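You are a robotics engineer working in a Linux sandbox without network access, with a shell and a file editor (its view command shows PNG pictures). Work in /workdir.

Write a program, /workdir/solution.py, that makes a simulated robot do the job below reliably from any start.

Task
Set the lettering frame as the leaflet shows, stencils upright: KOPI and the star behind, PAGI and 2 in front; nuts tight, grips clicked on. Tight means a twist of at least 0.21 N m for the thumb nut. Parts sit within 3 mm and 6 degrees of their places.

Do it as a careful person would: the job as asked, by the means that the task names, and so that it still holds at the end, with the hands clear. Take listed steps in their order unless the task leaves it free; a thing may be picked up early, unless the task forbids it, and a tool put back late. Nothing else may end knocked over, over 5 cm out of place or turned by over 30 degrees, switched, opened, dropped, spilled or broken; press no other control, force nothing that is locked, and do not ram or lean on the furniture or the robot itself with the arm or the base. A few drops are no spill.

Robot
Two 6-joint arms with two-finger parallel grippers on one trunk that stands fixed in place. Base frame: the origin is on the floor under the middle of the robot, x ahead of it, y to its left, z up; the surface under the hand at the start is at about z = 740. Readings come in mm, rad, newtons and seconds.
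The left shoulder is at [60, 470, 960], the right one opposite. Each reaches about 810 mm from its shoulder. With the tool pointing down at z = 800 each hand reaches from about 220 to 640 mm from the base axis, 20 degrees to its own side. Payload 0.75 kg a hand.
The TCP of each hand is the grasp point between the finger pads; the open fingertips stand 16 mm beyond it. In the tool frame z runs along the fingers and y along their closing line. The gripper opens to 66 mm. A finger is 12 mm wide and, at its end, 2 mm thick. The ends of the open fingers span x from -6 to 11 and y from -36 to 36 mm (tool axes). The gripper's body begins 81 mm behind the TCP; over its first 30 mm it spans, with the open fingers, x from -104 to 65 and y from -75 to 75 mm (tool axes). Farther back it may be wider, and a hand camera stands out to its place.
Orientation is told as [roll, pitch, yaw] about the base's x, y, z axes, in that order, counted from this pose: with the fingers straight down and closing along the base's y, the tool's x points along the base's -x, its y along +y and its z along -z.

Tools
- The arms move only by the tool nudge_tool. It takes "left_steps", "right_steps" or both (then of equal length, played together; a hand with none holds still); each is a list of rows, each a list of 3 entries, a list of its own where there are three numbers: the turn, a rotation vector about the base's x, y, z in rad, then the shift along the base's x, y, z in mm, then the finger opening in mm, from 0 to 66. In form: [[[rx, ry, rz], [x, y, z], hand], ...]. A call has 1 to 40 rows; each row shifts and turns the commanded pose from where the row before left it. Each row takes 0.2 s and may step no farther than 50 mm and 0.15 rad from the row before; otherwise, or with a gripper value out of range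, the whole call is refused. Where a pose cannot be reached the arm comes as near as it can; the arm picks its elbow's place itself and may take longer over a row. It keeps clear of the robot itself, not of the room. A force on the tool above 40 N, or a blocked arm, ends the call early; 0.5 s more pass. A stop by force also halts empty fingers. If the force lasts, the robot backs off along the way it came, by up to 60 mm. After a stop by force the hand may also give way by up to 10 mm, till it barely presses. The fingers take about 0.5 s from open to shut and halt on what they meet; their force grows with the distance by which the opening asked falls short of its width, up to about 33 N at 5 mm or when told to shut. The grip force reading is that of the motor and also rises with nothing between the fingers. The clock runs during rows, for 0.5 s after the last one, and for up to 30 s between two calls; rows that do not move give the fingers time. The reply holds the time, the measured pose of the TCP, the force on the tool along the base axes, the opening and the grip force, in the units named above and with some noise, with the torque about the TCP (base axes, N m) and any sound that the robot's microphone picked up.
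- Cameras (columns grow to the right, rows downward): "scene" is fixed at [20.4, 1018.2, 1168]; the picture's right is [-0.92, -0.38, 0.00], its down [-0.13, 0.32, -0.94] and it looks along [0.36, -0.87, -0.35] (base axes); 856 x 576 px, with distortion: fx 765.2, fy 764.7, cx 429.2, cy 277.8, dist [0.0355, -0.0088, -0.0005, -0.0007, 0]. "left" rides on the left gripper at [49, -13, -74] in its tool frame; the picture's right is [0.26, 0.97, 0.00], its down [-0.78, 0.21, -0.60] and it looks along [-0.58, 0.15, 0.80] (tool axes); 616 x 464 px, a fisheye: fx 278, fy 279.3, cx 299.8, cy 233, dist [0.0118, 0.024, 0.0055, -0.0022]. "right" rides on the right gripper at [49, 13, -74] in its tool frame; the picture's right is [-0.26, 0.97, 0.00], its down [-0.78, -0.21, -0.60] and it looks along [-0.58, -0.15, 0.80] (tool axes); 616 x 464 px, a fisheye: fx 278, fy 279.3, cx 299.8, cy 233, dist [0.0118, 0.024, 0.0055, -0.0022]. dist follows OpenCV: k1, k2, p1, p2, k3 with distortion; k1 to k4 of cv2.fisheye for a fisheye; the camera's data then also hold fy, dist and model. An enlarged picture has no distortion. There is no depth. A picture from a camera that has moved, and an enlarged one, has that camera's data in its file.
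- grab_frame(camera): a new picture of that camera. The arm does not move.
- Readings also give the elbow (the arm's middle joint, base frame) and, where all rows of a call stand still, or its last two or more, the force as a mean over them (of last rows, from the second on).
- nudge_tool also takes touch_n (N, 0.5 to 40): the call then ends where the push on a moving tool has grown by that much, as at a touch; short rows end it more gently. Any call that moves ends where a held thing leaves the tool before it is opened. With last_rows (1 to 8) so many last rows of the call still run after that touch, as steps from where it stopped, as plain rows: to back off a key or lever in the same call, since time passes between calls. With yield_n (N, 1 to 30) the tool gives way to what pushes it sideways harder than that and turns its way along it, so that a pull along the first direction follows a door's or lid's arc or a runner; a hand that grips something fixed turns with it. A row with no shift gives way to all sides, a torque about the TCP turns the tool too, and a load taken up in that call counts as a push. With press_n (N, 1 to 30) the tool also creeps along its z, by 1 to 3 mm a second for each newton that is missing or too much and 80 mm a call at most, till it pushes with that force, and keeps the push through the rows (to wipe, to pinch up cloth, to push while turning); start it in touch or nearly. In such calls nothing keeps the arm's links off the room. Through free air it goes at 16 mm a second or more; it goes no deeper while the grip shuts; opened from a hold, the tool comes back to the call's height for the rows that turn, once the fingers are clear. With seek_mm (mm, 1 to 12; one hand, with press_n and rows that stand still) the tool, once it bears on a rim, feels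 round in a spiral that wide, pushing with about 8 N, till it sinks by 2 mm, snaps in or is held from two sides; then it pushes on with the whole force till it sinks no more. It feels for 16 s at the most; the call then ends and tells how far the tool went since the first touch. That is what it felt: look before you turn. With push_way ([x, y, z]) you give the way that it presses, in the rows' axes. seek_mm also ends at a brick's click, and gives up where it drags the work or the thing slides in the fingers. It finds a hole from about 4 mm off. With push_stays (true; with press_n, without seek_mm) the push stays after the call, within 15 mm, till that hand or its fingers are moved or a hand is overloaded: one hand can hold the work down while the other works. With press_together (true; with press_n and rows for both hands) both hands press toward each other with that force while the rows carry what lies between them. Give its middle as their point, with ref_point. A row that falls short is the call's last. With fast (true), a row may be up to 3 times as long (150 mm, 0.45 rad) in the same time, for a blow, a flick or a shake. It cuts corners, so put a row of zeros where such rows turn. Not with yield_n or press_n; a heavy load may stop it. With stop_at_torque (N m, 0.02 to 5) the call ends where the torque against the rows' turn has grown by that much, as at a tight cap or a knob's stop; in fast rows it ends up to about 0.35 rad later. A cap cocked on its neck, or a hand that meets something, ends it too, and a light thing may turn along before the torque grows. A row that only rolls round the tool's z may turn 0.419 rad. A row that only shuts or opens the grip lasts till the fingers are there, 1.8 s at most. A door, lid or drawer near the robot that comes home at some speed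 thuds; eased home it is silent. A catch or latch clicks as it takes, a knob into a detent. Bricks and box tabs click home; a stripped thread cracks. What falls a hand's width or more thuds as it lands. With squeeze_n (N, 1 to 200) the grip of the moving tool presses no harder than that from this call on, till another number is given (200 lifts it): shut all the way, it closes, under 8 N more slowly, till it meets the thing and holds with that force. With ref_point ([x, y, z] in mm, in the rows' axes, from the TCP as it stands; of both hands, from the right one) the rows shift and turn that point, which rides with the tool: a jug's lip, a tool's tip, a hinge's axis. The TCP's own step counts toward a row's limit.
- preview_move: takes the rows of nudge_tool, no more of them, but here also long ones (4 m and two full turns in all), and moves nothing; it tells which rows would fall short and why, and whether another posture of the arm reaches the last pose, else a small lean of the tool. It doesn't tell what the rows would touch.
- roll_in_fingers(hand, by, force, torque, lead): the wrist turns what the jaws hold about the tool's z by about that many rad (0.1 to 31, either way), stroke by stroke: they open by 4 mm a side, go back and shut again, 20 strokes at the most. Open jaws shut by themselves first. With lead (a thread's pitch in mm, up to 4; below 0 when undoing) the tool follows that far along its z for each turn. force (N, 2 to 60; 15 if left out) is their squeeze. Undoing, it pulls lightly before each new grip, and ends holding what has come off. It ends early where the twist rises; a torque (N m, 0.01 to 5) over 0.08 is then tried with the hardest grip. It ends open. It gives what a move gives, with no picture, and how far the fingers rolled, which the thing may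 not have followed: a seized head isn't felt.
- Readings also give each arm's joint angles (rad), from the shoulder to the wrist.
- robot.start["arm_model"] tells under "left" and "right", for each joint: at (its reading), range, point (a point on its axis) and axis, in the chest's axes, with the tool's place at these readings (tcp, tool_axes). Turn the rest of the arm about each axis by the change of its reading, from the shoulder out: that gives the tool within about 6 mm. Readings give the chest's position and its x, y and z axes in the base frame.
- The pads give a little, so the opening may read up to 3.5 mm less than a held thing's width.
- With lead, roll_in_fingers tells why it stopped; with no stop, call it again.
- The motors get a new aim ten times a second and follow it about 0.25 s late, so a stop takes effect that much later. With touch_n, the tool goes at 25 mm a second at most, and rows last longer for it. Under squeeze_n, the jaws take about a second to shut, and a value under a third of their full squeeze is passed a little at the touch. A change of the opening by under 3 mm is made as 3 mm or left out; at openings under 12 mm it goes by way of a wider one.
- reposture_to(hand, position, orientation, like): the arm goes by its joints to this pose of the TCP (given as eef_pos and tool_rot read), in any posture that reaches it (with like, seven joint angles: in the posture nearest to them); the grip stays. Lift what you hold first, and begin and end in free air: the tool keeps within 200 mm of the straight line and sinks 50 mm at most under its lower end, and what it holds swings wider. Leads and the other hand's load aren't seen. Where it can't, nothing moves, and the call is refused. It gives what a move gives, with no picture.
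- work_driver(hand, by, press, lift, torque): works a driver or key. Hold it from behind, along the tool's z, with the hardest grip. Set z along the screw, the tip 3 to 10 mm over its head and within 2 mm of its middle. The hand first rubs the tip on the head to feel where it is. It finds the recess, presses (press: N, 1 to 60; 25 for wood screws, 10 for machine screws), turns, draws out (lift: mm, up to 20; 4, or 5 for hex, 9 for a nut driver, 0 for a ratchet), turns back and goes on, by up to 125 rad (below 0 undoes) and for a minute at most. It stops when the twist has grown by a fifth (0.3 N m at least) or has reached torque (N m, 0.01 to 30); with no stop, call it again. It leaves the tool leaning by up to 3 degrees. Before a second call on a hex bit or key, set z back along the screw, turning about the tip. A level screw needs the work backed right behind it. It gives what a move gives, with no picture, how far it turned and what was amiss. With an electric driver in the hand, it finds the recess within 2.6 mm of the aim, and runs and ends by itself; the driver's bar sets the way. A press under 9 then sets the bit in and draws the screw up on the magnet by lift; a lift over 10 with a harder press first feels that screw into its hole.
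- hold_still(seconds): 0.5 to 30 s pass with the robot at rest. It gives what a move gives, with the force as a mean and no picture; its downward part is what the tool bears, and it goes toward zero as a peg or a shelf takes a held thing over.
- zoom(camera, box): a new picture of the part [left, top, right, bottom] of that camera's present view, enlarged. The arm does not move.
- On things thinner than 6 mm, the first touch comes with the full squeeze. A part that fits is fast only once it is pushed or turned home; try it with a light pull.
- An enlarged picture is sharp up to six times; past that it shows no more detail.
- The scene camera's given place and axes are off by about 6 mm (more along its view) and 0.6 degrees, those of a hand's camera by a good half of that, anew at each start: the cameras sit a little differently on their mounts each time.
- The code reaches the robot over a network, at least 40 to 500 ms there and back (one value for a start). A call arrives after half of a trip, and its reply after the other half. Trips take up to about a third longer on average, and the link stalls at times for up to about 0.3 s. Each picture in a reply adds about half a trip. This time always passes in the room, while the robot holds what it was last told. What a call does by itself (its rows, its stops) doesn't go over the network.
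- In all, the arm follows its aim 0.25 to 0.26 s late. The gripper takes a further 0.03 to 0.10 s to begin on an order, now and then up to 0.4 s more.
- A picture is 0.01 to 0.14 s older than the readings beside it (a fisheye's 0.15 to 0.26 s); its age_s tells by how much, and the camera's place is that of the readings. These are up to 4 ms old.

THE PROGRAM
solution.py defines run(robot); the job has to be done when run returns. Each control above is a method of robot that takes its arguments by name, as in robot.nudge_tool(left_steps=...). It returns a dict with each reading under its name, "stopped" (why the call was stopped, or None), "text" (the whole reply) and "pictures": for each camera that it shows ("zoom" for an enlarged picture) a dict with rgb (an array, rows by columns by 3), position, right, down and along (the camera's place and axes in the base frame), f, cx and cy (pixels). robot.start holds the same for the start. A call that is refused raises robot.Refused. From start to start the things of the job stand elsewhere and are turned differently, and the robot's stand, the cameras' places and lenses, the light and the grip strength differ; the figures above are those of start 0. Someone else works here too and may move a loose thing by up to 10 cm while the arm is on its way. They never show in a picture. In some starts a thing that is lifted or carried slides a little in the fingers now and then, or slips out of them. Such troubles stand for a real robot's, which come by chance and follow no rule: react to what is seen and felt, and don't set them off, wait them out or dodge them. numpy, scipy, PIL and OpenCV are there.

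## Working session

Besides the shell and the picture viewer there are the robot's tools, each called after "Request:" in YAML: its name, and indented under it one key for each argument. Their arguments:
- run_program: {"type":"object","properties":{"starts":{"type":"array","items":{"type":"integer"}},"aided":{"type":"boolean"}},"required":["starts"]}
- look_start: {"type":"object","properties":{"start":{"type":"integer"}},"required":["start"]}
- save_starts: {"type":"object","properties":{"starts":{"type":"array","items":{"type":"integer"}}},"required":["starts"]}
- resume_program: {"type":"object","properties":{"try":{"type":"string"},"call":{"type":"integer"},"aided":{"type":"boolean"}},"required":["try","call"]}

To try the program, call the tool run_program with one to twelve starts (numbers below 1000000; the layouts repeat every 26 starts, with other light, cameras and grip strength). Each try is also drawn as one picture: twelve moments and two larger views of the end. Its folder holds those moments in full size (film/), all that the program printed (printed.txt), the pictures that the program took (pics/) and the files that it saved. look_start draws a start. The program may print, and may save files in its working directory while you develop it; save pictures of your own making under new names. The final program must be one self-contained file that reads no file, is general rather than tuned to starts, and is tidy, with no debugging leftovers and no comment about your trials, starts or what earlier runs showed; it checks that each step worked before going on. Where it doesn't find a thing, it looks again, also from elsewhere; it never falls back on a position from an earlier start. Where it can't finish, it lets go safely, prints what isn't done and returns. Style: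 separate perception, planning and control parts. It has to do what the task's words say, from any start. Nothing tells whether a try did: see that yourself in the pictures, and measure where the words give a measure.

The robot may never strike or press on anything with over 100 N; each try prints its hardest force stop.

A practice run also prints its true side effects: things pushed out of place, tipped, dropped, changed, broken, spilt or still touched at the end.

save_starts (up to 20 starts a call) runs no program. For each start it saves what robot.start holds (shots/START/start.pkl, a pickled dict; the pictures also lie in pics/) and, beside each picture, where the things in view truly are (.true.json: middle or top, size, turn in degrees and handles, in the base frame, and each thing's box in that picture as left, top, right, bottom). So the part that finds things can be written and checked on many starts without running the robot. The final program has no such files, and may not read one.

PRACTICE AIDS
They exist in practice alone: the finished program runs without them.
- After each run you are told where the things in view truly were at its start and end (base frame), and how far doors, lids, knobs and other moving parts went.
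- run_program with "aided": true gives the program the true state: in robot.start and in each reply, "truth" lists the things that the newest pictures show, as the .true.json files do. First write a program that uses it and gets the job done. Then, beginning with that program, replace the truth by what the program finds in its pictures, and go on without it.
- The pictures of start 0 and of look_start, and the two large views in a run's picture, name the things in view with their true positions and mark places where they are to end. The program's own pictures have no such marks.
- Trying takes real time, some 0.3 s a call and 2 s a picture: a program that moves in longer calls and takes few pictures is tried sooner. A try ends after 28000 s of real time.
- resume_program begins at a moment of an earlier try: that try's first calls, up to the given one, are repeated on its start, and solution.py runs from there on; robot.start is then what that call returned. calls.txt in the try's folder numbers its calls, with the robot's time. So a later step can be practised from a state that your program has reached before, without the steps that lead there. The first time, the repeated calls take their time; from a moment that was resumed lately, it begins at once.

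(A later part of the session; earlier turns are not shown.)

```bash
cd /workdir && wc -l src/*.py && cat src/e_kinematics.py src/f_room.py
```

```text
   205 src/a_geometry.py
   180 src/b_models.py
   267 src/c_track.py
   128 src/d_calibration.py
   347 src/d_find.py
   186 src/d_sight.py
    96 src/e_kinematics.py
   154 src/f_room.py
   324 src/g_plan.py
   240 src/h_arm.py
   236 src/i_work.py
   182 src/i_work2.py
   303 src/i_work3.py
   315 src/j_job.py
     7 src/z_dev.py
  3170 total


# =====================================================================================
# Planning: kinematics
# =====================================================================================

TOOL_DOWN = np.diag([-1.0, 1.0, -1.0])


def tool_axes(yaw, tilt=0.0, lean=0.0):
    """Fingers down and closing along heading(yaw + 90 deg), then tilted about the closing line.

    A positive tilt swings the fingertips toward heading(yaw) and lowers the camera's side;
    lean then swings them sideways, toward heading(yaw + 90 deg).
    """
    return turn(Z * yaw) @ turn(X * lean) @ turn(-Y * tilt) @ TOOL_DOWN


def tool_angles(T):
    """Yaw, tilt and lean of a tool's pose."""
    yaw, lean, tilt = Rotation.from_matrix(T[:3, :3] @ TOOL_DOWN).as_euler("ZXY")
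    return np.array([yaw, -tilt, lean])


class Kinematics:
    """One arm's chain: waist, shoulder, elbow and a roll-pitch-roll wrist."""

    def __init__(self, model, chest):
        used = [i for i, (low, high) in enumerate(model["range"]) if high > low]
        self.used = used
        self.rest = np.array(model["at"])[used]
        self.limits = np.array(model["range"])[used]
        self.points = np.array(model["point"])[used] + chest
        self.axes = unit(np.array(model["axis"])[used])
        u, _, v = np.linalg.svd(np.array(model["tool_axes"]).T)
        self.rest_tool = pose(np.array(model["tcp"]) + chest, u @ v)
        self.shoulder, elbow, wrist = self.points[1], self.points[2], self.points[4]
        self.upper, self.fore = norm(elbow - self.shoulder), norm(wrist - elbow)
        self.wrist_in_tool = apply(inverse(self.rest_tool), wrist)
        rise = np.arccos((elbow - self.shoulder)[2] / self.upper)
        self.shoulder_zero = rise - self.rest[1]
        self.elbow_zero = np.arccos((wrist - elbow)[2] / self.fore) - rise - self.rest[2]
        self.waist_zero = np.arctan2(*(wrist - self.shoulder)[1::-1]) - self.axes[0, 2] * self.rest[0]

    def forward(self, q):
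        """The tool's pose, and the Jacobian of its shift and turn."""
        T, axes, points = np.eye(4), [], []
        for axis, point, angle in zip(self.axes, self.points, np.asarray(q) - self.rest):
            axes.append(T[:3, :3] @ axis)
            points.append(apply(T, point))
            T = T @ swung(np.eye(4), point, axis * angle)
        T = T @ self.rest_tool
        return T, np.c_[np.cross(axes, T[:3, 3] - np.array(points)), axes].T

    def wrist(self, T):
        """From the shoulder to the wrist, for one tool pose or an array of them."""
        return T[..., :3, :3] @ self.wrist_in_tool + T[..., :3, 3] - self.shoulder

    def azimuth(self, T):
        offset = self.wrist(T)
        return np.arctan2(offset[..., 1], offset[..., 0])

    def spare_reach(self, T, errors):
        """How much farther out, level, the wrist could go from this pose, given the joints' errors."""
        x, y, z = np.moveaxis(self.wrist(T), -1, 0)
        lowest = self.limits[1, 1] + errors[1] + self.shoulder_zero
        bend = self.limits[2, 0] + errors[2] + self.elbow_zero
        longest = norm((self.upper + self.fore * np.cos(bend), self.fore * np.sin(bend)))
        drop = self.upper * np.cos(lowest) - z
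        farthest = np.where(drop > -self.fore * np.cos(lowest + bend),
                            self.upper * np.sin(lowest) + np.sqrt(np.maximum(self.fore ** 2 - drop ** 2, 0)),
                            np.sqrt(np.maximum(longest ** 2 - z ** 2, 0)))
        return farthest - np.hypot(x, y)

    def solve(self, T):
        """Joint angles, elbow up and wrist bent down, for a pose within reach (or an array of poses)."""
        offset, azimuth = self.wrist(T), self.azimuth(T)
        span = np.linalg.norm(offset, axis=-1)
        bend = np.arccos(np.clip((span ** 2 - self.upper ** 2 - self.fore ** 2) / (2 * self.upper * self.fore), -1, 1))
        rise = (np.arccos(offset[..., 2] / span)
                - np.arctan2(self.fore * np.sin(bend), self.upper + self.fore * np.cos(bend)))
        cos, sin, slope = np.cos(azimuth)[..., None], np.sin(azimuth)[..., None], (rise + bend)[..., None]
        # The tool's axes, as seen from the forearm.
        outward, across = cos * T[..., 0, :3] + sin * T[..., 1, :3], cos * T[..., 1, :3] - sin * T[..., 0, :3]
        along = np.sin(slope) * outward + np.cos(slope) * T[..., 2, :3]
        under = np.cos(slope) * outward - np.sin(slope) * T[..., 2, :3]
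        hand = np.sign(self.axes[0, 2])
        return np.stack([hand * wrap(azimuth - self.waist_zero), rise - self.shoulder_zero, bend - self.elbow_zero,
                         hand * np.arctan2(across[..., 2], under[..., 2]), np.arccos(np.clip(along[..., 2], -1, 1)),
                         hand * np.arctan2(along[..., 1], -along[..., 0])], -1)

    def spare_turn(self, T):
        """The least room that the wrist's joints have left, its stretched pose counting as a limit."""
        twist, pitch, roll = np.moveaxis(self.solve(T)[..., 3:], -1, 0)
        return np.minimum.reduce([1.75 - np.abs(twist), self.limits[4, 1] - pitch, pitch - 0.2,
                                  self.limits[5, 1] - np.abs(roll)])


# =====================================================================================
# Planning: free room and routes
# =====================================================================================

MARGINS = (1, 2, 4, 6, 9, 12)
MAP_CORNER, MAP_SIZE = np.array([100.0, -700.0]), (850, 1500)


def skin(solids, spacing):
    """Points strewn over the faces of solids."""
    points = []
    for solid in solids:
        for a, b, c in solid.corners[ConvexHull(solid.corners).simplices]:
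            count = int(max(norm(a - b), norm(b - c), norm(c - a)) / spacing) + 1
            points += [(a * i + b * j + c * (count - i - j)) / count
                       for i in range(count + 1) for j in range(count + 1 - i)]
    points = np.array(points)
    return points[np.unique(np.round(points / (0.7 * spacing)), axis=0, return_index=True)[1]]


TIP_SKIN = np.r_[skin(FINGERTIPS[1].solids, 4), FINGERTIPS[1].corners]
ROOT_SKIN = np.r_[skin(FINGER_ROOTS[1].solids, 12), FINGER_ROOTS[1].corners]
BLOCK_SKIN = np.vstack([skin(HAND_BLOCKS, 14)] + [block.corners for block in HAND_BLOCKS])
PART_SKINS = {shape: np.r_[skin(shape.solids, 6), shape.corners] for shape in (STENCIL, PLATE, NUT, KNOB)}


def hand_skin(opening):
    """Points on the fingertips, and on the rest of the hand."""
    tips, roots = (np.vstack([(points + Y * opening / 2) * (1, s, 1) for s in (1, -1)])
                   for points in (TIP_SKIN, ROOT_SKIN))
    return tips, np.r_[roots, BLOCK_SKIN]


def map_cells(points):
    cells = (points[..., :2] - MAP_CORNER + 0.5).astype(np.int32)
    return np.clip(cells[..., 0], 0, MAP_SIZE[0] - 1), np.clip(cells[..., 1], 0, MAP_SIZE[1] - 1)


def raise_map(heights, body):
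    """Enters a body's upper surface in a height map of 1 mm cells."""
    for solid in body.shape.solids:
        rows, columns = map_cells(apply(body.T, solid.corners))
        x, y = np.ogrid[rows.min():rows.max() + 1, columns.min():columns.max() + 1]
        top, bottom = np.full((x.size, y.size), np.inf, np.float32), np.float32(-np.inf)
        for a, b, c, d in (solid.planes @ inverse(body.T)):
            level = -(a * (x + MAP_CORNER[0]) + b * (y + MAP_CORNER[1]) + d).astype(np.float32)
            if c > -1e-4:
                top = np.minimum(top, level / np.float32(max(c, 1e-4)))
            else:
                bottom = np.maximum(bottom, level / np.float32(c))
        heights[x, y] = np.maximum(heights[x, y], np.where(top > np.maximum(bottom, 600), top, 0))


def height_map(bodies):
    heights = np.full(MAP_SIZE, TABLE_Z, np.float32)
    for body in bodies:
        raise_map(heights, body)
    return heights


class Room:
    """Height maps of the scene, widened by each of the margins."""

    def __init__(self, scene, *more):
        self.heights = height_map(scene.bodies + scene.kept_free + list(more))
        self.widened = [cv2.dilate(self.heights, cv2.getStructuringElement(cv2.MORPH_ELLIPSE, (2 * m + 1,) * 2))
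                        for m in MARGINS]

    def depth(self, points, level):
        """How far the points (or each set of them) reach under the map of this level of margin."""
        return (self.widened[level][map_cells(points)] - points[..., 2]).max(-1)

    def margins(self, tools, opening):
        """For each tool: its fingertips' side room (0 if none; the hand needs more), and the room under them."""
        tips, rest = (np.float32(points) @ np.float32(tools[:, :3, :3]).swapaxes(1, 2) + np.float32(tools[:, None, :3, 3])
                      for points in hand_skin(opening))
        side, free = np.zeros(len(tools)), np.arange(len(tools))
        for level in range(len(MARGINS) - 2):
            free = free[self.depth(tips[free], level) < 0.5]
            free = free[self.depth(rest[free], level + 2) < -MARGINS[level + 1]]
            side[free] = MARGINS[level]
        return side, -self.depth(tips, 0)

    def rise(self, tool, points, headroom):
        """How far a tool has to go up to give its points this headroom and the widest margin."""
        return max(self.depth(apply(tool, points), -1) + headroom, 0)

    def free_spots(self, radius, count):
        """So many spots on the board, spread out, that have this much room around them; each with its spare room."""
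        clear, inside = (cv2.distanceTransform(free.astype(np.uint8), cv2.DIST_L2, 5)
                         for free in (~ndimage.binary_fill_holes(self.heights > BOARD_Z + 1), self.heights > BOARD_Z - 1))
        room = np.minimum(clear, inside) * (inside > 24)
        spots = []
        while len(spots) < count and room.max() > radius:
            row, column = np.unravel_index(np.minimum(room, radius + 25).argmax(), room.shape)
            spots.append(np.r_[MAP_CORNER + (row, column), BOARD_Z, room[row, column] - radius])
            cv2.circle(room, (int(column), int(row)), 32, 0, -1)
        return np.array(spots).reshape(-1, 4)


class Reach:
    """What one arm can reach, by its calibration."""

    def __init__(self, calibration, side):
        self.side, self.chain = side, calibration.chains[side]
        self.to_arm = inverse(calibration.foot(side))
        stretched = self.chain.forward(np.array([0.6, 1.0, 0.7, 0, 1, 0]))[1]
        self.errors = calibration.joint_errors(side, stretched)

    def spare(self, tool):
        return self.chain.spare_reach(self.to_arm @ tool, self.errors)

    def strain(self, tool, least=4.0):
        """0 for an easy pose, more toward the arm's limits, infinite beyond them; also for arrays of poses."""
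        spare, wrist = self.spare(tool), self.chain.spare_turn(self.to_arm @ tool)
        return np.where((spare < least) | (spare > 380) | (wrist < 0.08), np.inf,
                        np.maximum(1 - spare / 45, 0) + np.maximum(1 - wrist / 0.4, 0))


def route(chain, room, start, end, points, headroom=14):
    """Poses from start to end that keep the tool's points over everything on the way."""
    first, last = tool_angles(start), tool_angles(end)
    for angles, T in ((first, start), (last, end)):
        angles[0] = chain.azimuth(T) + wrap(angles[0] - chain.azimuth(T))
    wrists = [apply(T, chain.wrist_in_tool) for T in (start, end)]
    poses = []
    for share in np.linspace(0, 1, int(max(norm(wrists[1] - wrists[0]) / 15, norm(last - first) / 0.08)) + 2):
        axes = tool_axes(*(first + share * (last - first)))
        position = wrists[0] + share * (wrists[1] - wrists[0]) - axes @ chain.wrist_in_tool
        poses.append(pose((*position[:2], start[2, 3] + share * (end[2, 3] - start[2, 3])), axes))
    heights = np.array([T[2, 3] + room.rise(T, points, headroom) for T in poses])
    steps = np.abs(np.subtract.outer(*[np.arange(len(poses))] * 2))
    for T, height in zip(poses, (heights - 10 * np.maximum(steps - 1, 0)).max(1)):
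        T[2, 3] = height
    return poses + [end]


def lookout(reach, room, mount, point, distance, direction, yaw=None):
    """A pose from which the hand's camera sees the point beside the fingers, looking about this way."""
    ray = unit(mount[:3, :3] @ (0, -0.4, 1))
    azimuth = np.arctan2(*(point - reach.chain.shoulder)[1::-1])
    points = np.vstack(hand_skin(66))
    best, least = None, np.inf
    for heading_angle, tilt in itertools.product(azimuth + np.arange(-90, 91, 15) * DEG, np.arange(-30, 46, 7.5) * DEG):
        axes = tool_axes(heading_angle, tilt)
        tool = pose(point - axes @ (mount[:3, 3] + ray * distance), axes)
        cost = 3 * norm(axes @ ray - unit(direction)) + 0.3 * abs(wrap(heading_angle - (azimuth if yaw is None else yaw)))
        if cost < least:
            cost += reach.strain(tool, 15)
        if cost < least and not room.rise(tool, points, 15):
            best, least = tool, cost
    return best
```

```bash
cd /workdir && cat src/g_plan.py
```

```text
# =====================================================================================
# Planning: grips and transfers
# =====================================================================================

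PAD_CELLS = np.array([(x, 0, z) for x in np.arange(-0.6, 8, 2) for z in np.arange(1, 16, 2)])
FINGER_ROOM = 8.0                    # the opening beyond a part's width that a plan makes sure of
HOP_COST, WALL_COST = 3.0, 5.0       # for one pick and place, and for holding a stencil by just one wall
SKEWS = np.array([12, -12, 24, -24]) * DEG       # how far off square the fingers may come down on a stencil
SKEW_ROOM = 20.0                     # how much wider that makes it, for each rad
SHORTFALL = 45.0                     # how far beyond an upright hand's reach a tilted one still sets a stencil well
LONGEST_PULL = 95                    # how far the frame can come toward the robot on its board
NUT_HOLD, NUT_OPENING = 2.7, 39.0    # where over its middle a nut is held, and the opening between two strokes


class Face:
    """Two faces of a part that the fingers can close on, and the grips there.

    The tool's yaw gives their direction; they lie this wide apart, about a line so far aside of the part's middle.
    """

    def __init__(self, yaw, width, half_length, span, heights, alongs=(0,), widest_tilt=180, aside=0.0, lever_cost=0.01):
        self.rows, direction = [], heading(yaw * DEG)
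        tilts = [tilt * DEG for tilt in np.arange(-180, 180, 7.5) if abs(tilt) <= widest_tilt]
        for tilt, along, z in itertools.product(tilts, alongs, heights):
            axes = tool_axes(yaw * DEG, tilt)
            grip = pose(direction * along + axes[:, 1] * aside + Z * z - axes @ PAD, axes)
            pad = apply(grip, PAD_CELLS)
            area = 4 * np.sum((np.abs(pad @ direction) < half_length) & (pad[:, 2] > span[0]) & (pad[:, 2] < span[1]))
            cost = max(90 - area, 0) / 40 + lever_cost * abs(along) + WALL_COST * bool(aside)
            if area > 35:
                self.rows.append((grip, width, cost, not along and not aside))


class Handling:
    """The ways to hold one kind of part, and the ways to put it down for a new grip.

    Care tells how much more an upright tool counts where the part is fitted.
    """

    def __init__(self, faces, spins, rests, care=1):
        rows, self.care = [row for face in faces for row in face.rows], care
        self.grips, self.widths, self.costs, self.central = (np.array(column) for column in zip(*rows))
        self.spins = np.array([flat_pose(0, 0, 0, 2 * np.pi * k / spins) for k in range(spins)])
        self.rests = [(turn(Z * 2 * np.pi * k / count) @ rotation, cost)
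                      for rotation, count, cost in rests for k in range(count)]


STENCIL_FACES = ([Face(yaw, 40, 26, (-6, 8), (-4.5, 0, 3.5, 6), (0, 10, -10, 19, -19)) for yaw in (0, 180)]
                 + [Face(yaw, 52, 20, (-6, 8), (-4.5, 0, 3.5, 6), (0, 12, -12)) for yaw in (90, 270)]
                 + [Face(yaw + flip, 4.5, 15, (-4, 8), (3.5,), widest_tilt=30, aside=side * wall)
                    for yaw, wall in ((0, 17.75), (90, 23.75)) for flip in (0, 180) for side in (1, -1)])
HANDLING = {
    STENCIL: Handling(STENCIL_FACES, 1, [(np.eye(3), 16, 0), (turn(X * 90 * DEG), 8, 1), (turn(X * -90 * DEG), 8, 1)]),
    PLATE: Handling([Face(yaw, 33, 100, (-5, 5), (1.5,), (0, 20, -20, 40, -40), 53, lever_cost=0.03) for yaw in (90, 270)], 2, []),
    NUT: Handling([Face(0, 27.5, 5.7, (-2.6, 8), (NUT_HOLD,))], 8,
                  [(np.eye(3), 3, 0), (turn(Y * 90 * DEG), 12, 1)]
                  + [(turn(Y * tip * DEG), 12, tip / 40) for tip in (10, 20)]),
    KNOB: Handling([Face(0, 27.5, 6, (3, 16), (9,))], 24,
                   [(np.eye(3), 1, 0), (turn(Y * 83 * DEG), 12, 1), (turn(Y * np.pi), 1, 1)], care=6)}


def centred(grip, planned):
    """The grip once the closing fingers have centred the part and squared it to the pads, as in the plan."""
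    pad = apply(grip, PAD)
    grip = swung(grip, pad, np.cross(grip[:3, 1], planned[:3, 1]))
    return moved(grip, planned[:3, 1] * ((planned[:3, 3] - pad) @ planned[:3, 1]))


class Hop:
    """One pick and place: the arm, the grip and the tool's two poses; last if it ends at the goal.

    The closing fingers turn the part by the skew.
    """

    def __init__(self, part, side, grip, width, pick, skew, place, last, cost):
        self.part, self.side, self.grip, self.width = part, side, grip, width
        self.pick, self.skew, self.place, self.last, self.cost = pick, skew, place, last, cost

    @property
    def rest(self):
        """The part's pose at the end."""
        return self.place @ inverse(self.grip)

    @property
    def ground(self):
        return apply(self.rest, self.part.shape.corners)[:, 2].min()


class Planner:
    """Finds how a part gets to a goal: in one grip, or by way of the board with a new grip or the other arm."""

    def __init__(self, part, room, reaches):
        self.part, self.room, self.reaches, self.handling = part, room, reaches, HANDLING[part.shape]

    def tools(self, T):
        """The tool's poses, by spin and grip, on a part at this pose."""
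        if self.part.shape is KNOB and abs(T[2, 2]) < 0.95:
            T = T @ flat_pose(0, 0, 0, np.arctan2(T[2, 1], T[2, 0]))
        return (T @ self.handling.spins)[:, None] @ self.handling.grips

    @staticmethod
    def posture_costs(tools):
        """Upright tools are best; a camera that is tipped down sees less."""
        tilt, lean = np.arccos(np.clip(-tools[..., 2, 2], -1, 1)), np.arcsin(np.minimum(np.abs(tools[..., 2, 1]), 1))
        cost = (0.9 + 0.4 * (tools[..., 2, 0] < 0)) * (tilt / (45 * DEG)) ** 2 + 1.5 * (lean / (20 * DEG)) ** 2
        return np.where((tilt > 56 * DEG) | (lean > 24 * DEG), np.inf, cost)

    def room_costs(self, tools, widths):
        costs = np.zeros(len(tools))
        for width in np.unique(widths):
            side, under = self.room.margins(tools[widths == width], width + FINGER_ROOM)
            costs[widths == width] = (np.where(side > 0, np.interp(side, (1, 2, 4, 6), (1.5, 0.8, 0.25, 0)), np.inf)
                                      + 0.1 * np.maximum(4 - under, 0))
        return costs

    def costs(self, T, turns=(0,), rough=False, care=1, wider=0.0):
        """What each tool on a part at this pose costs, by arm, spin and grip.

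        The hand must also be able to turn the part about the vertical by each of the turns.
        A rough cost takes no account of what stands nearby.
        """
        tools = self.tools(T)
        posture = self.posture_costs(tools)
        spin, grip = np.nonzero(np.isfinite(posture))
        worst = np.zeros((len(self.reaches), len(grip)))
        for angle in turns:
            turned = swung(np.eye(4), T[:3, 3], Z * angle) @ tools[spin, grip]
            cost = np.array([reach.strain(turned) for reach in self.reaches])
            if not rough:
                open_to = np.isfinite(cost + worst).any(0)
                cost[:, open_to] += self.room_costs(turned[open_to], self.handling.widths[grip[open_to]] + wider)
            worst = np.maximum(worst, cost)
        costs = np.full((len(self.reaches),) + posture.shape, np.inf)
        costs[:, spin, grip] = worst + care * posture[spin, grip]
        return costs

    def stops(self, goal, count):
        """Poses on the board, at so many spots toward a goal, at which the part may be put down; with their costs."""
        shape, spots = self.part.shape, []
        for x, y, z, spare in self.room.free_spots(0.6 * shape.radius + 8, 90):
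            way = norm((x, y) - self.part.at[:2]) + norm((x, y) - goal[:2])
            spots.append((way / 700 + max(25 - spare, 0) / 40, x, y, z))
        stays_upright = shape is STENCIL and self.part.T[2, 2] > 0.5
        stops = [(pose((x, y, z - (shape.corners @ R[2]).min()), R), cost + extra)
                 for cost, x, y, z in sorted(spots)[:count] for R, extra in self.handling.rests
                 if not (stays_upright and extra)]
        return [(T, cost) for T, cost in stops if self.fits(T, 2)]

    def fits(self, T, level):
        """Whether the part has this level of margin around it at a pose."""
        return self.room.depth(apply(T, PART_SKINS[self.part.shape]), level) < 0.5

    def stores(self, bench):
        """Poses at which the part may stand till it is needed: on the board to the left, or else on the table before it."""
        on_board = [(T, cost) for T, cost in self.stops(apply(bench, (-170, 200, 0)), 8) if T[2, 2] > 0.999]
        height = TABLE_Z - BOARD_Z - self.part.shape.corners[:, 2].min()
        on_table = [bench @ pose((BOARD_X[0] - 20, y, height)) for y in range(-120, 241, 60)]
        return on_board + [(T, 1.5) for T in on_table if self.fits(T, 1)]

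    def picks(self, shun):
        """The tools that may pick the part up, their costs by arm, and each spin's skew.

        Grips like those of the hops to shun cost more.
        """
        T = self.part.T
        tools, costs = self.tools(T), self.costs(T)
        skews = np.zeros(len(tools))
        if self.part.shape is STENCIL and T[2, 2] > 0.98 and (costs + self.handling.costs).min() > 2:
            for skew in SKEWS:
                turned = T @ flat_pose(0, 0, 0, skew)
                cost = self.costs(turned, wider=SKEW_ROOM * abs(skew)) + np.where(self.handling.central, 4 * abs(skew), np.inf)
                tools, costs, skews = np.r_[tools, self.tools(turned)], np.hstack([costs, cost]), np.r_[skews, skew]
        for hop in shun:
            if norm(hop.pick[:3, 3] - self.part.at) < 60:
                costs[HANDS.index(hop.side)] += 1.5 * (np.abs(tools[..., :3, :3] - hop.pick[:3, :3]).max((-1, -2)) < 0.25)
        return tools, costs, skews

    def plan(self, goals, turns, shun, spots):
        """The first hop toward the cheapest of the goals, which are pairs of pose and cost; None if there is none.

        So many spots are considered for putting the part down on the way.
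        """
        handling = self.handling
        tools, picks, skews = self.picks(shun)
        start = picks.min(1) + handling.costs + HOP_COST
        if not goals or not np.isfinite(start.min()):
            return None
        places = [T for T, _ in goals]
        tables = [self.costs(T, turns, care=handling.care) + cost for T, cost in goals]
        ends = np.array([table.min(1) for table in tables])
        checked = set(range(len(goals)))
        if (start + ends).min() > HOP_COST + 2.5:
            stops = self.stops(goals[0][0][:3, 3], spots)
            places += [T for T, _ in stops]
            ends = np.concatenate([ends] + [self.costs(T, rough=True).min(1)[None] + cost / 2 for T, cost in stops])
        while True:
            # What is left to pay once the part lies at each place; nothing at a goal.
            left = np.where(np.arange(len(places)) < len(goals), 0, np.inf)
            for _ in range(3):
                onward = (ends + left[:, None, None]).min(0) + handling.costs + HOP_COST
                left[len(goals):] = (ends[len(goals):] + onward).min((1, 2), initial=np.inf)
            path, held = [], start
            while not path or path[-1][0] >= len(goals):
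                total = held + ends + left[:, None, None]
                if not np.isfinite(total.min()) or len(path) > 4:
                    return None
                path.append((*np.unravel_index(total.argmin(), total.shape), total.min()))
                held = ends[path[-1][0]] + handling.costs + HOP_COST
            unchecked = {step[0] for step in path} - checked
            if not unchecked:
                break
            for index in unchecked:
                ends[index] = self.costs(places[index]).min(1) + stops[index - len(goals)][1] / 2
            checked |= unchecked
        index, arm, grip, cost = path[0]
        table = tables[index] if index < len(goals) else self.costs(places[index])
        spin = picks[arm, :, grip].argmin()
        return Hop(self.part, HANDS[arm], handling.grips[grip], handling.widths[grip], tools[spin, grip], skews[spin],
                   self.tools(places[index])[table[arm, :, grip].argmin(), grip], index < len(goals), cost)


def easiest(reaches, room, tools, opening, onward=np.eye(4)):
    """The side and the best of these tool poses; None if none is free and within reach, also when moved onward."""
    costs = np.array([reach.strain(tools) + reach.strain(onward @ tools) for reach in reaches]) + Planner.posture_costs(tools)
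    open_to = np.flatnonzero(np.isfinite(costs).any(0))
    if len(open_to):
        costs[:, open_to[room.margins(tools[open_to], opening)[0] < 1]] = np.inf
    arm, index = np.unravel_index(costs.argmin(), costs.shape)
    return (reaches[arm].side, tools[index]) if np.isfinite(costs.min()) else None


def poking_tools(point):
    """Poses of the shut hand in which its lowest fingertip is at this point."""
    tips, tools = hand_skin(0)[0], []
    for yaw, tilt in itertools.product(np.arange(0, 360, 15) * DEG, np.arange(-45, 46, 7.5) * DEG):
        turned = tips @ tool_axes(yaw, tilt).T
        lowest = turned[turned[:, 2] < turned[:, 2].min() + 0.3]
        tools.append(pose(point - (lowest.min(0) + lowest.max(0)) / 2, tool_axes(yaw, tilt)))
    return np.array(tools)


def rail_tools(frame, height):
    """Poses of a hand that holds the middle of the frame's front rail, or of the plate's, at this height."""
    axes = [tool_axes(yaw * DEG, tilt * DEG) for yaw in (90, 270) for tilt in range(-40, 41, 5)]
    return frame @ np.array([pose(np.array([-75.5, 0, height]) - R @ PAD, R) for R in axes])


def needed_pull(frame, reaches):
    """How far the frame has to come toward the robot for its back row to be within easy reach."""
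    pockets = [frame @ pose((ROW_X, k * PITCH, FRAME_TOP), TOOL_DOWN) for k in range(-2, 3)]

    def shortfall(pull):
        return max(min(-reach.spare(moved(pocket, -pull * frame[:3, 0])) for reach in reaches) for pocket in pockets)

    say('shortfall',shortfall(0)) #DEV
    return next((pull for pull in range(0, LONGEST_PULL, 5) if shortfall(pull) < SHORTFALL), LONGEST_PULL)


def swept_zone(frame, pull):
    """What has to be free to pull the frame so far: its way, the finger's, and a corner for handing stencils over."""
    spans = [((-97 - pull, 100), (-160, 160)), ((-30 - pull, 30), (-200, 200)),
             ((-120 - pull, 0), (-25, 25)), ((BOARD_X[0], 0), (-220, 0))]
    return Body(Shape([box(xs, ys, (0, 30), UNKNOWN) for xs, ys in spans], 200), frame)


def sighting_pose(reach, over, mount, load, grip, tip):
    """The pose nearest to the one over a post from which the hand's camera sees its tip past the load."""
    ring = tip + np.array([6.5 * heading(k * FLAT) - Z * depth for k in range(8) for depth in (0, 5)])
    choices = []
    for shift in range(0, 51, 5):
        tool = moved(over, -shift * unit(over[:3, 0] * (1, 1, 0)))
        eye = (tool @ mount)[:3, 3]
        depth = cast(hand_bodies(tool, 27) + [Body(load, tool @ inverse(grip))], eye, unit(ring - eye))[0]
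        if not shift or np.isfinite(reach.strain(tool)):
            choices.append((np.isfinite(depth).sum(), shift, tool))
    return min(choices, key=lambda choice: choice[:2])[2]


class Swing:
    """How a hand turns a nut on its stud: with this tilt, from the first yaw clockwise through the span."""

    def __init__(self, side, tilt, first, span, cost):
        self.side, self.tilt, self.first, self.span, self.cost = side, tilt, first, span, cost

    def tool(self, middle, angle):
        """The tool on a nut with this middle, so far into the stroke."""
        axes = tool_axes(self.first - angle, self.tilt)
        return pose(middle + Z * NUT_HOLD - axes @ PAD, axes)


def plan_swing(middle, reaches, room=None):
    """The best swing for a nut with this middle; None if no hand can turn it by one flat."""
    best, step = None, FLAT / 6
    for reach, tilt in itertools.product(reaches, np.arange(-40, 56, 5) * DEG):
        swing = Swing(reach.side, tilt, 0, 0, 0)
        tools = np.array([swing.tool(middle, k * step) for k in range(48)])
        costs = reach.strain(tools, 6) + Planner.posture_costs(tools)
        if room and np.isfinite(costs).any():
            costs[room.margins(tools, NUT_OPENING)[0] < 2] = np.inf
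        for flats in (1, 2, 3, 4):
            windows = np.array([np.roll(costs, -k) for k in range(6 * flats + 1)])
            total = windows.max(0) + 0.1 * windows.mean(0) + 2 / flats
            if total.min() < (best.cost if best else np.inf):
                best = Swing(reach.side, tilt, -total.argmin() * step, flats * FLAT, total.min())
    return best


def dragged(frame, point, shift):
    """About where the frame gets to when it is dragged by one point."""
    lever = (point - frame[:3, 3]) * (1, 1, 0)
    return moved(swung(frame, point, Z * np.cross(lever, shift)[2] / (100 ** 2 + lever @ lever)), shift)


def axis_shift(before, after, centre):
    """How far a nut's axis lies from this centre, by the tool's poses before and after a stroke.

    The axis is the one point that the stroke has left in its place; it also lies midway between the pads.
    """
    step, across = after @ inverse(before), before[:2, 1]
    slopes = np.r_[(np.eye(3) - step[:3, :3])[:2, :2], [across], 1.2 * np.eye(2)]
    misses = np.r_[(apply(step, centre) - centre)[:2], across @ (before[:3, 3] - centre)[:2], 0, 0]
    return np.linalg.lstsq(slopes, misses, rcond=None)[0]
```

```bash
cd /workdir && cat src/h_arm.py
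```

```text
# =====================================================================================
# Control: the arms
# =====================================================================================

OPEN, SHUT = 66.0, 1.5                                            # empty fingers shut to less than this
JOINT_STIFFNESS = np.array([75, 265, 235, 58, 125, 9]) * 1e3      # N mm / rad
JOINT_JITTER = np.array([2, 3.5, 5.5, 2.4, 4.5, 3.2]) * 1e-3


class Trouble(Exception):
    """A step did not work."""


class OutOfReach(Trouble):
    """No hand gets to where a step needs it."""


class Link:
    """The calls to the robot, and its newest readings."""

    def __init__(self, robot):
        self.robot, self.readings, self.snaps = robot, robot.start, 0

    def call(self, name, **arguments):
        try:
            self.readings = getattr(self.robot, name)(**arguments)
        except self.robot.Refused as refusal:
            raise Trouble(f"the robot refused a call ({refusal})") from refusal
        sounds = [line for line in self.readings["text"].splitlines() if line.startswith("heard")]
        self.snaps += any("snap" in line or "click" in line for line in sounds)
        if sounds: say('  ',sounds,'t',self.readings['time']) #DEV
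        return self.readings

    def pose(self, side):
        angles = Rotation.from_euler("xyz", self.readings[side + "_tool_rot"])
        return pose(self.readings[side + "_eef_pos"], angles.as_matrix() @ TOOL_DOWN)

    def picture(self, side):
        return self.robot.grab_frame(camera=side)["pictures"][side]

    def zoom(self, side, pixels):
        """An enlarged picture of the square around these pixels."""
        low, high = pixels.min(0), pixels.max(0)
        half = np.clip((high - low).max() / 2, 50, 200)
        middle = np.clip((low + high) / 2, half, np.array([615, 463]) - half)
        corners = np.r_[middle - half, middle + half].astype(int).tolist()
        return self.robot.zoom(camera=side, box=corners)["pictures"]["zoom"]


class Lag:
    """Learns how far the tool's reading trails its aim.

    The parts are an offset between the aim and the robot's own command (6), each joint's friction against
    its last turn (6) and the sag under the weight of the arm and of the hand (7).
    """

    def __init__(self, chain, reading):
        self.chain, self.way = chain, np.zeros(6)
        self.state = np.r_[0, 0, -7, turn_vector(TOOL_DOWN.T @ reading[:3, :3]),
                           np.array([2.2, 16.4, 6.5, 2.8, 3.9, 3, 3, 16, -22, 2, 0, 14, 2.7]) * 1e-3]
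        self.covariance = np.diag(np.r_[3, 3, 4, np.array([10, 10, 5, 1, 4, 2, 1, 1.5, 1, 5, 5, 6, 3, 2, 4, 2]) * 1e-3] ** 2)

    def slopes(self, q):
        tool, jacobian = self.chain.forward(q)
        wrist = (carried_over(tool[:3, :3] @ self.chain.wrist_in_tool) @ jacobian)[2] / 500
        upper = np.eye(6)[1] * np.sin(q[1] + self.chain.shoulder_zero)
        joints = np.c_[np.diag(self.way), np.diag(wrist)[:, 1:3], upper, np.diag(jacobian[2] / 200 - 2.5 * wrist)[:, 1:5]]
        return np.c_[block_diag(np.eye(3), tool[:3, :3]), jacobian @ joints], jacobian

    def expect(self, q, step=0):
        """The lag at these joint angles, reached by this step."""
        self.way = np.clip(self.way + step / 0.004, -1, 1)
        return self.slopes(q)[0] @ self.state

    def forget(self, shift, angle):
        self.covariance[:6, :6] += np.linalg.inv(spread(shift, angle))

    def learn(self, q, lag):
        self.forget(0.15, 0.0005)
        slopes, jacobian = self.slopes(q)
        noise = jacobian * JOINT_JITTER ** 2 @ jacobian.T + np.linalg.inv(spread(0.2, 0.0005))
        surprise = lag - slopes @ self.state
        if surprise @ np.linalg.solve(slopes @ self.covariance @ slopes.T + noise, surprise) > 45:
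            say('  SURPRISE',surprise*[1,1,1,57,57,57]) #DEV
            self.forget(norm(surprise[:3]) + 0.1, norm(surprise[3:]) + 0.001)
        gain = self.covariance @ slopes.T @ np.linalg.inv(slopes @ self.covariance @ slopes.T + noise)
        self.state += gain @ surprise
        self.covariance -= gain @ slopes @ self.covariance


def paced(poses, shift, angle):
    """Poses along a path, evenly spaced and no farther apart than this, easing in and out."""
    steps = [gap(b, a) for a, b in zip(poses, poses[1:])]
    marks = np.r_[0, np.cumsum([max(norm(s[:3]) / shift, norm(s[3:]) / angle, 1e-6) for s in steps])]
    count = int(marks[-1]) + 1
    weights = np.r_[0.5, np.ones(count - 1), 0.5] if count > 2 else np.ones(count)
    spaced = []
    for mark in np.cumsum(weights) / weights.sum() * marks[-1]:
        k = min(np.searchsorted(marks, mark), len(steps)) - 1
        spaced.append(moved(poses[k], steps[k] * min((mark - marks[k]) / (marks[k + 1] - marks[k]), 1)))
    return spaced


class Arm:
    """Moves one hand to true poses; its joints are soft, so it aims past them by what it trails."""

    def __init__(self, link, calibration, side):
        self.link, self.calibration, self.side = link, calibration, side
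        self.chain, self.aim, self.asked = calibration.chains[side], link.pose(side), OPEN
        self.lag = Lag(self.chain, self.aim)
        self.load, self.grip, self.width = None, None, 0    # the part held, the tool's pose in its axes, its width
        self.source = None                                  # the tool's pose where it took that part

    @property
    def reading(self):
        return self.link.pose(self.side)

    @property
    def joints(self):
        return self.chain.solve(self.reading)

    @property
    def tool(self):
        return self.calibration.tool(self.side, self.reading)

    @property
    def opening(self):
        return self.link.readings[self.side + "_opening"]

    @property
    def force(self):
        return np.array(self.link.readings[self.side + "_contact_force"])

    @property
    def moment(self):
        return np.array(self.link.readings[self.side + "_moment"])

    def yielding(self, q, lever):
        """The tool's step for each newton that pushes it down at this lever from the TCP."""
        jacobian = self.chain.forward(q)[1]
        return -jacobian @ ((carried_over(lever) @ jacobian)[2] / JOINT_STIFFNESS)

    def resting_twist(self):
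        """The torque about the vertical once the arm has come to rest."""
        return np.mean([self.link.call("hold_still", seconds=0.5)[self.side + "_moment"][2] for _ in range(2)])

    def send(self, aims, openings, **options):
        """Plays the aims as rows; returns why the robot stopped early, or None."""
        rows = []
        for aim, opening in zip(aims, openings):
            step = gap(aim, self.aim)
            count = int(max(norm(step[:3]) / 49, norm(step[3:]) / 0.148)) + 1
            rows += [[(step[3:] / count).tolist(), (step[:3] / count).tolist(), float(opening)]] * count
            self.aim, self.asked = aim, opening
        for first in range(0, len(rows), 40):
            stopped = self.link.call("nudge_tool", **{self.side + "_steps": rows[first:first + 40]}, **options)["stopped"]
            ALOG.append(dict(side=self.side,aim=self.aim,reading=self.reading,way=self.lag.way.copy(),state=self.lag.state.copy(),force=self.force,moment=self.moment,opening=self.opening,stopped=stopped,t=self.link.readings['time'],n=len(rows),load=self.load is not None,learn=False)) #DEV
            if stopped:
                say('  stopped:',stopped[:200]) #DEV
                self.lose_aim()
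                return stopped
        return None

    def lose_aim(self):
        """After the robot has changed its command by itself."""
        self.aim = moved(self.reading, self.lag.expect(self.joints))
        self.lag.forget(8, 0.03)

    def aims(self, tools, push=0.0):
        """What to command so that the tool goes through these poses, its pads bearing down with this force."""
        aims, before = [], self.joints
        for tool in tools:
            reading = self.calibration.reading(self.side, tool)
            q = self.chain.solve(reading)
            aims.append(moved(reading, self.lag.expect(q, q - before) + push * self.yielding(q, tool[:3, :3] @ PAD)))
            before = q
        return aims

    def follow(self, tools, opening=None, speed=40, free=True, push=0.0, start=None, **options):
        """Goes through the poses; free tells that the hand will touch nothing."""
        path = [self.tool if start is None else start] + list(tools)
        aims = self.aims(paced(path, speed, min(speed / 250, 0.14)), push)
        stopped = self.send(aims, [self.asked if opening is None else opening] * len(aims), **options)
        miss = gap(self.tool, tools[-1])
        if not stopped and (norm(miss[3:]) > 12 * DEG or free and norm(miss[:3]) > 25):
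            say('  FELL SHORT',miss*[1,1,1,57,57,57]) #DEV
            self.lose_aim()
            return "fell short"
        if free and not stopped:
            self.lag.learn(self.joints, gap(self.aim, self.reading))
            ALOG[-1]['learn']=True;ALOG[-1]['err']=gap(self.tool,tools[-1]) #DEV
        return stopped

    def settle(self, tool, side=1.0, height=2.0, angle=1.0 * DEG, tries=8):
        """Goes to a pose close by and corrects itself till it is this near; returns why it was stopped, or None."""
        wide_misses = 0
        for attempt in range(tries):
            miss = gap(self.tool, tool)
            if max(norm(miss[:2]) / side, abs(miss[2]) / height, norm(miss[3:]) / angle) < 1 + 0.1 * attempt:
                break
            if attempt > 1 and norm(miss[:3]) > 7:
                self.lag.forget(8, 0.03)
                wide_misses += 1
                say('  BLOCKED?',wide_misses,miss[:3],self.force) #DEV
                if wide_misses > 2 or self.force @ unit(miss[:3]) > 5:
                    return "blocked"
            stopped = self.follow([tool], speed=12)
            if stopped:
                return stopped
        return None

    def drag(self, tool):
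        """Goes level to a pose against the friction of what the hand holds, aiming past it by what it falls short."""
        start, end = self.tool, tool
        for _ in range(4):
            stopped = self.follow([end], speed=6, free=False, start=start)
            miss = gap(tool, self.tool) * (1, 1, 0, 0, 0, 1)
            say('  dragged',miss*[1,1,1,57,57,57],self.force,self.opening) #DEV
            start, end = end, moved(end, miss)
            if stopped or norm(miss[:2]) < 4 or norm(gap(end, tool)[:2]) > 45:
                break
        self.follow([self.tool], free=False)

    def press(self, point, force, floor):
        """Bears down at a point, step by step up to this force, till a snap is heard or the tool sinks to the floor."""
        start, snaps, offset = self.tool, self.link.snaps, np.zeros(6)
        give = self.yielding(self.joints, point - start[:3, 3])
        for push in np.arange(3, force, min(3 / abs(give[2]), 2)):
            stopped = self.send(self.aims([moved(start, give * push + offset)]), [self.asked])
            say('   press %.0f z%.1f'%(push,self.tool[2,3]-floor),gap(start,self.tool)[:2],self.force,self.opening) #DEV
            if stopped or self.link.snaps > snaps or self.tool[2, 3] < floor:
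                break
            offset[:2] += gap(start, self.tool)[:2] / 2
        self.follow([self.tool], free=False)

    def fingers(self, opening, **options):
        return self.send([self.aim], [opening], **options)
ALOG=[] #DEV
```

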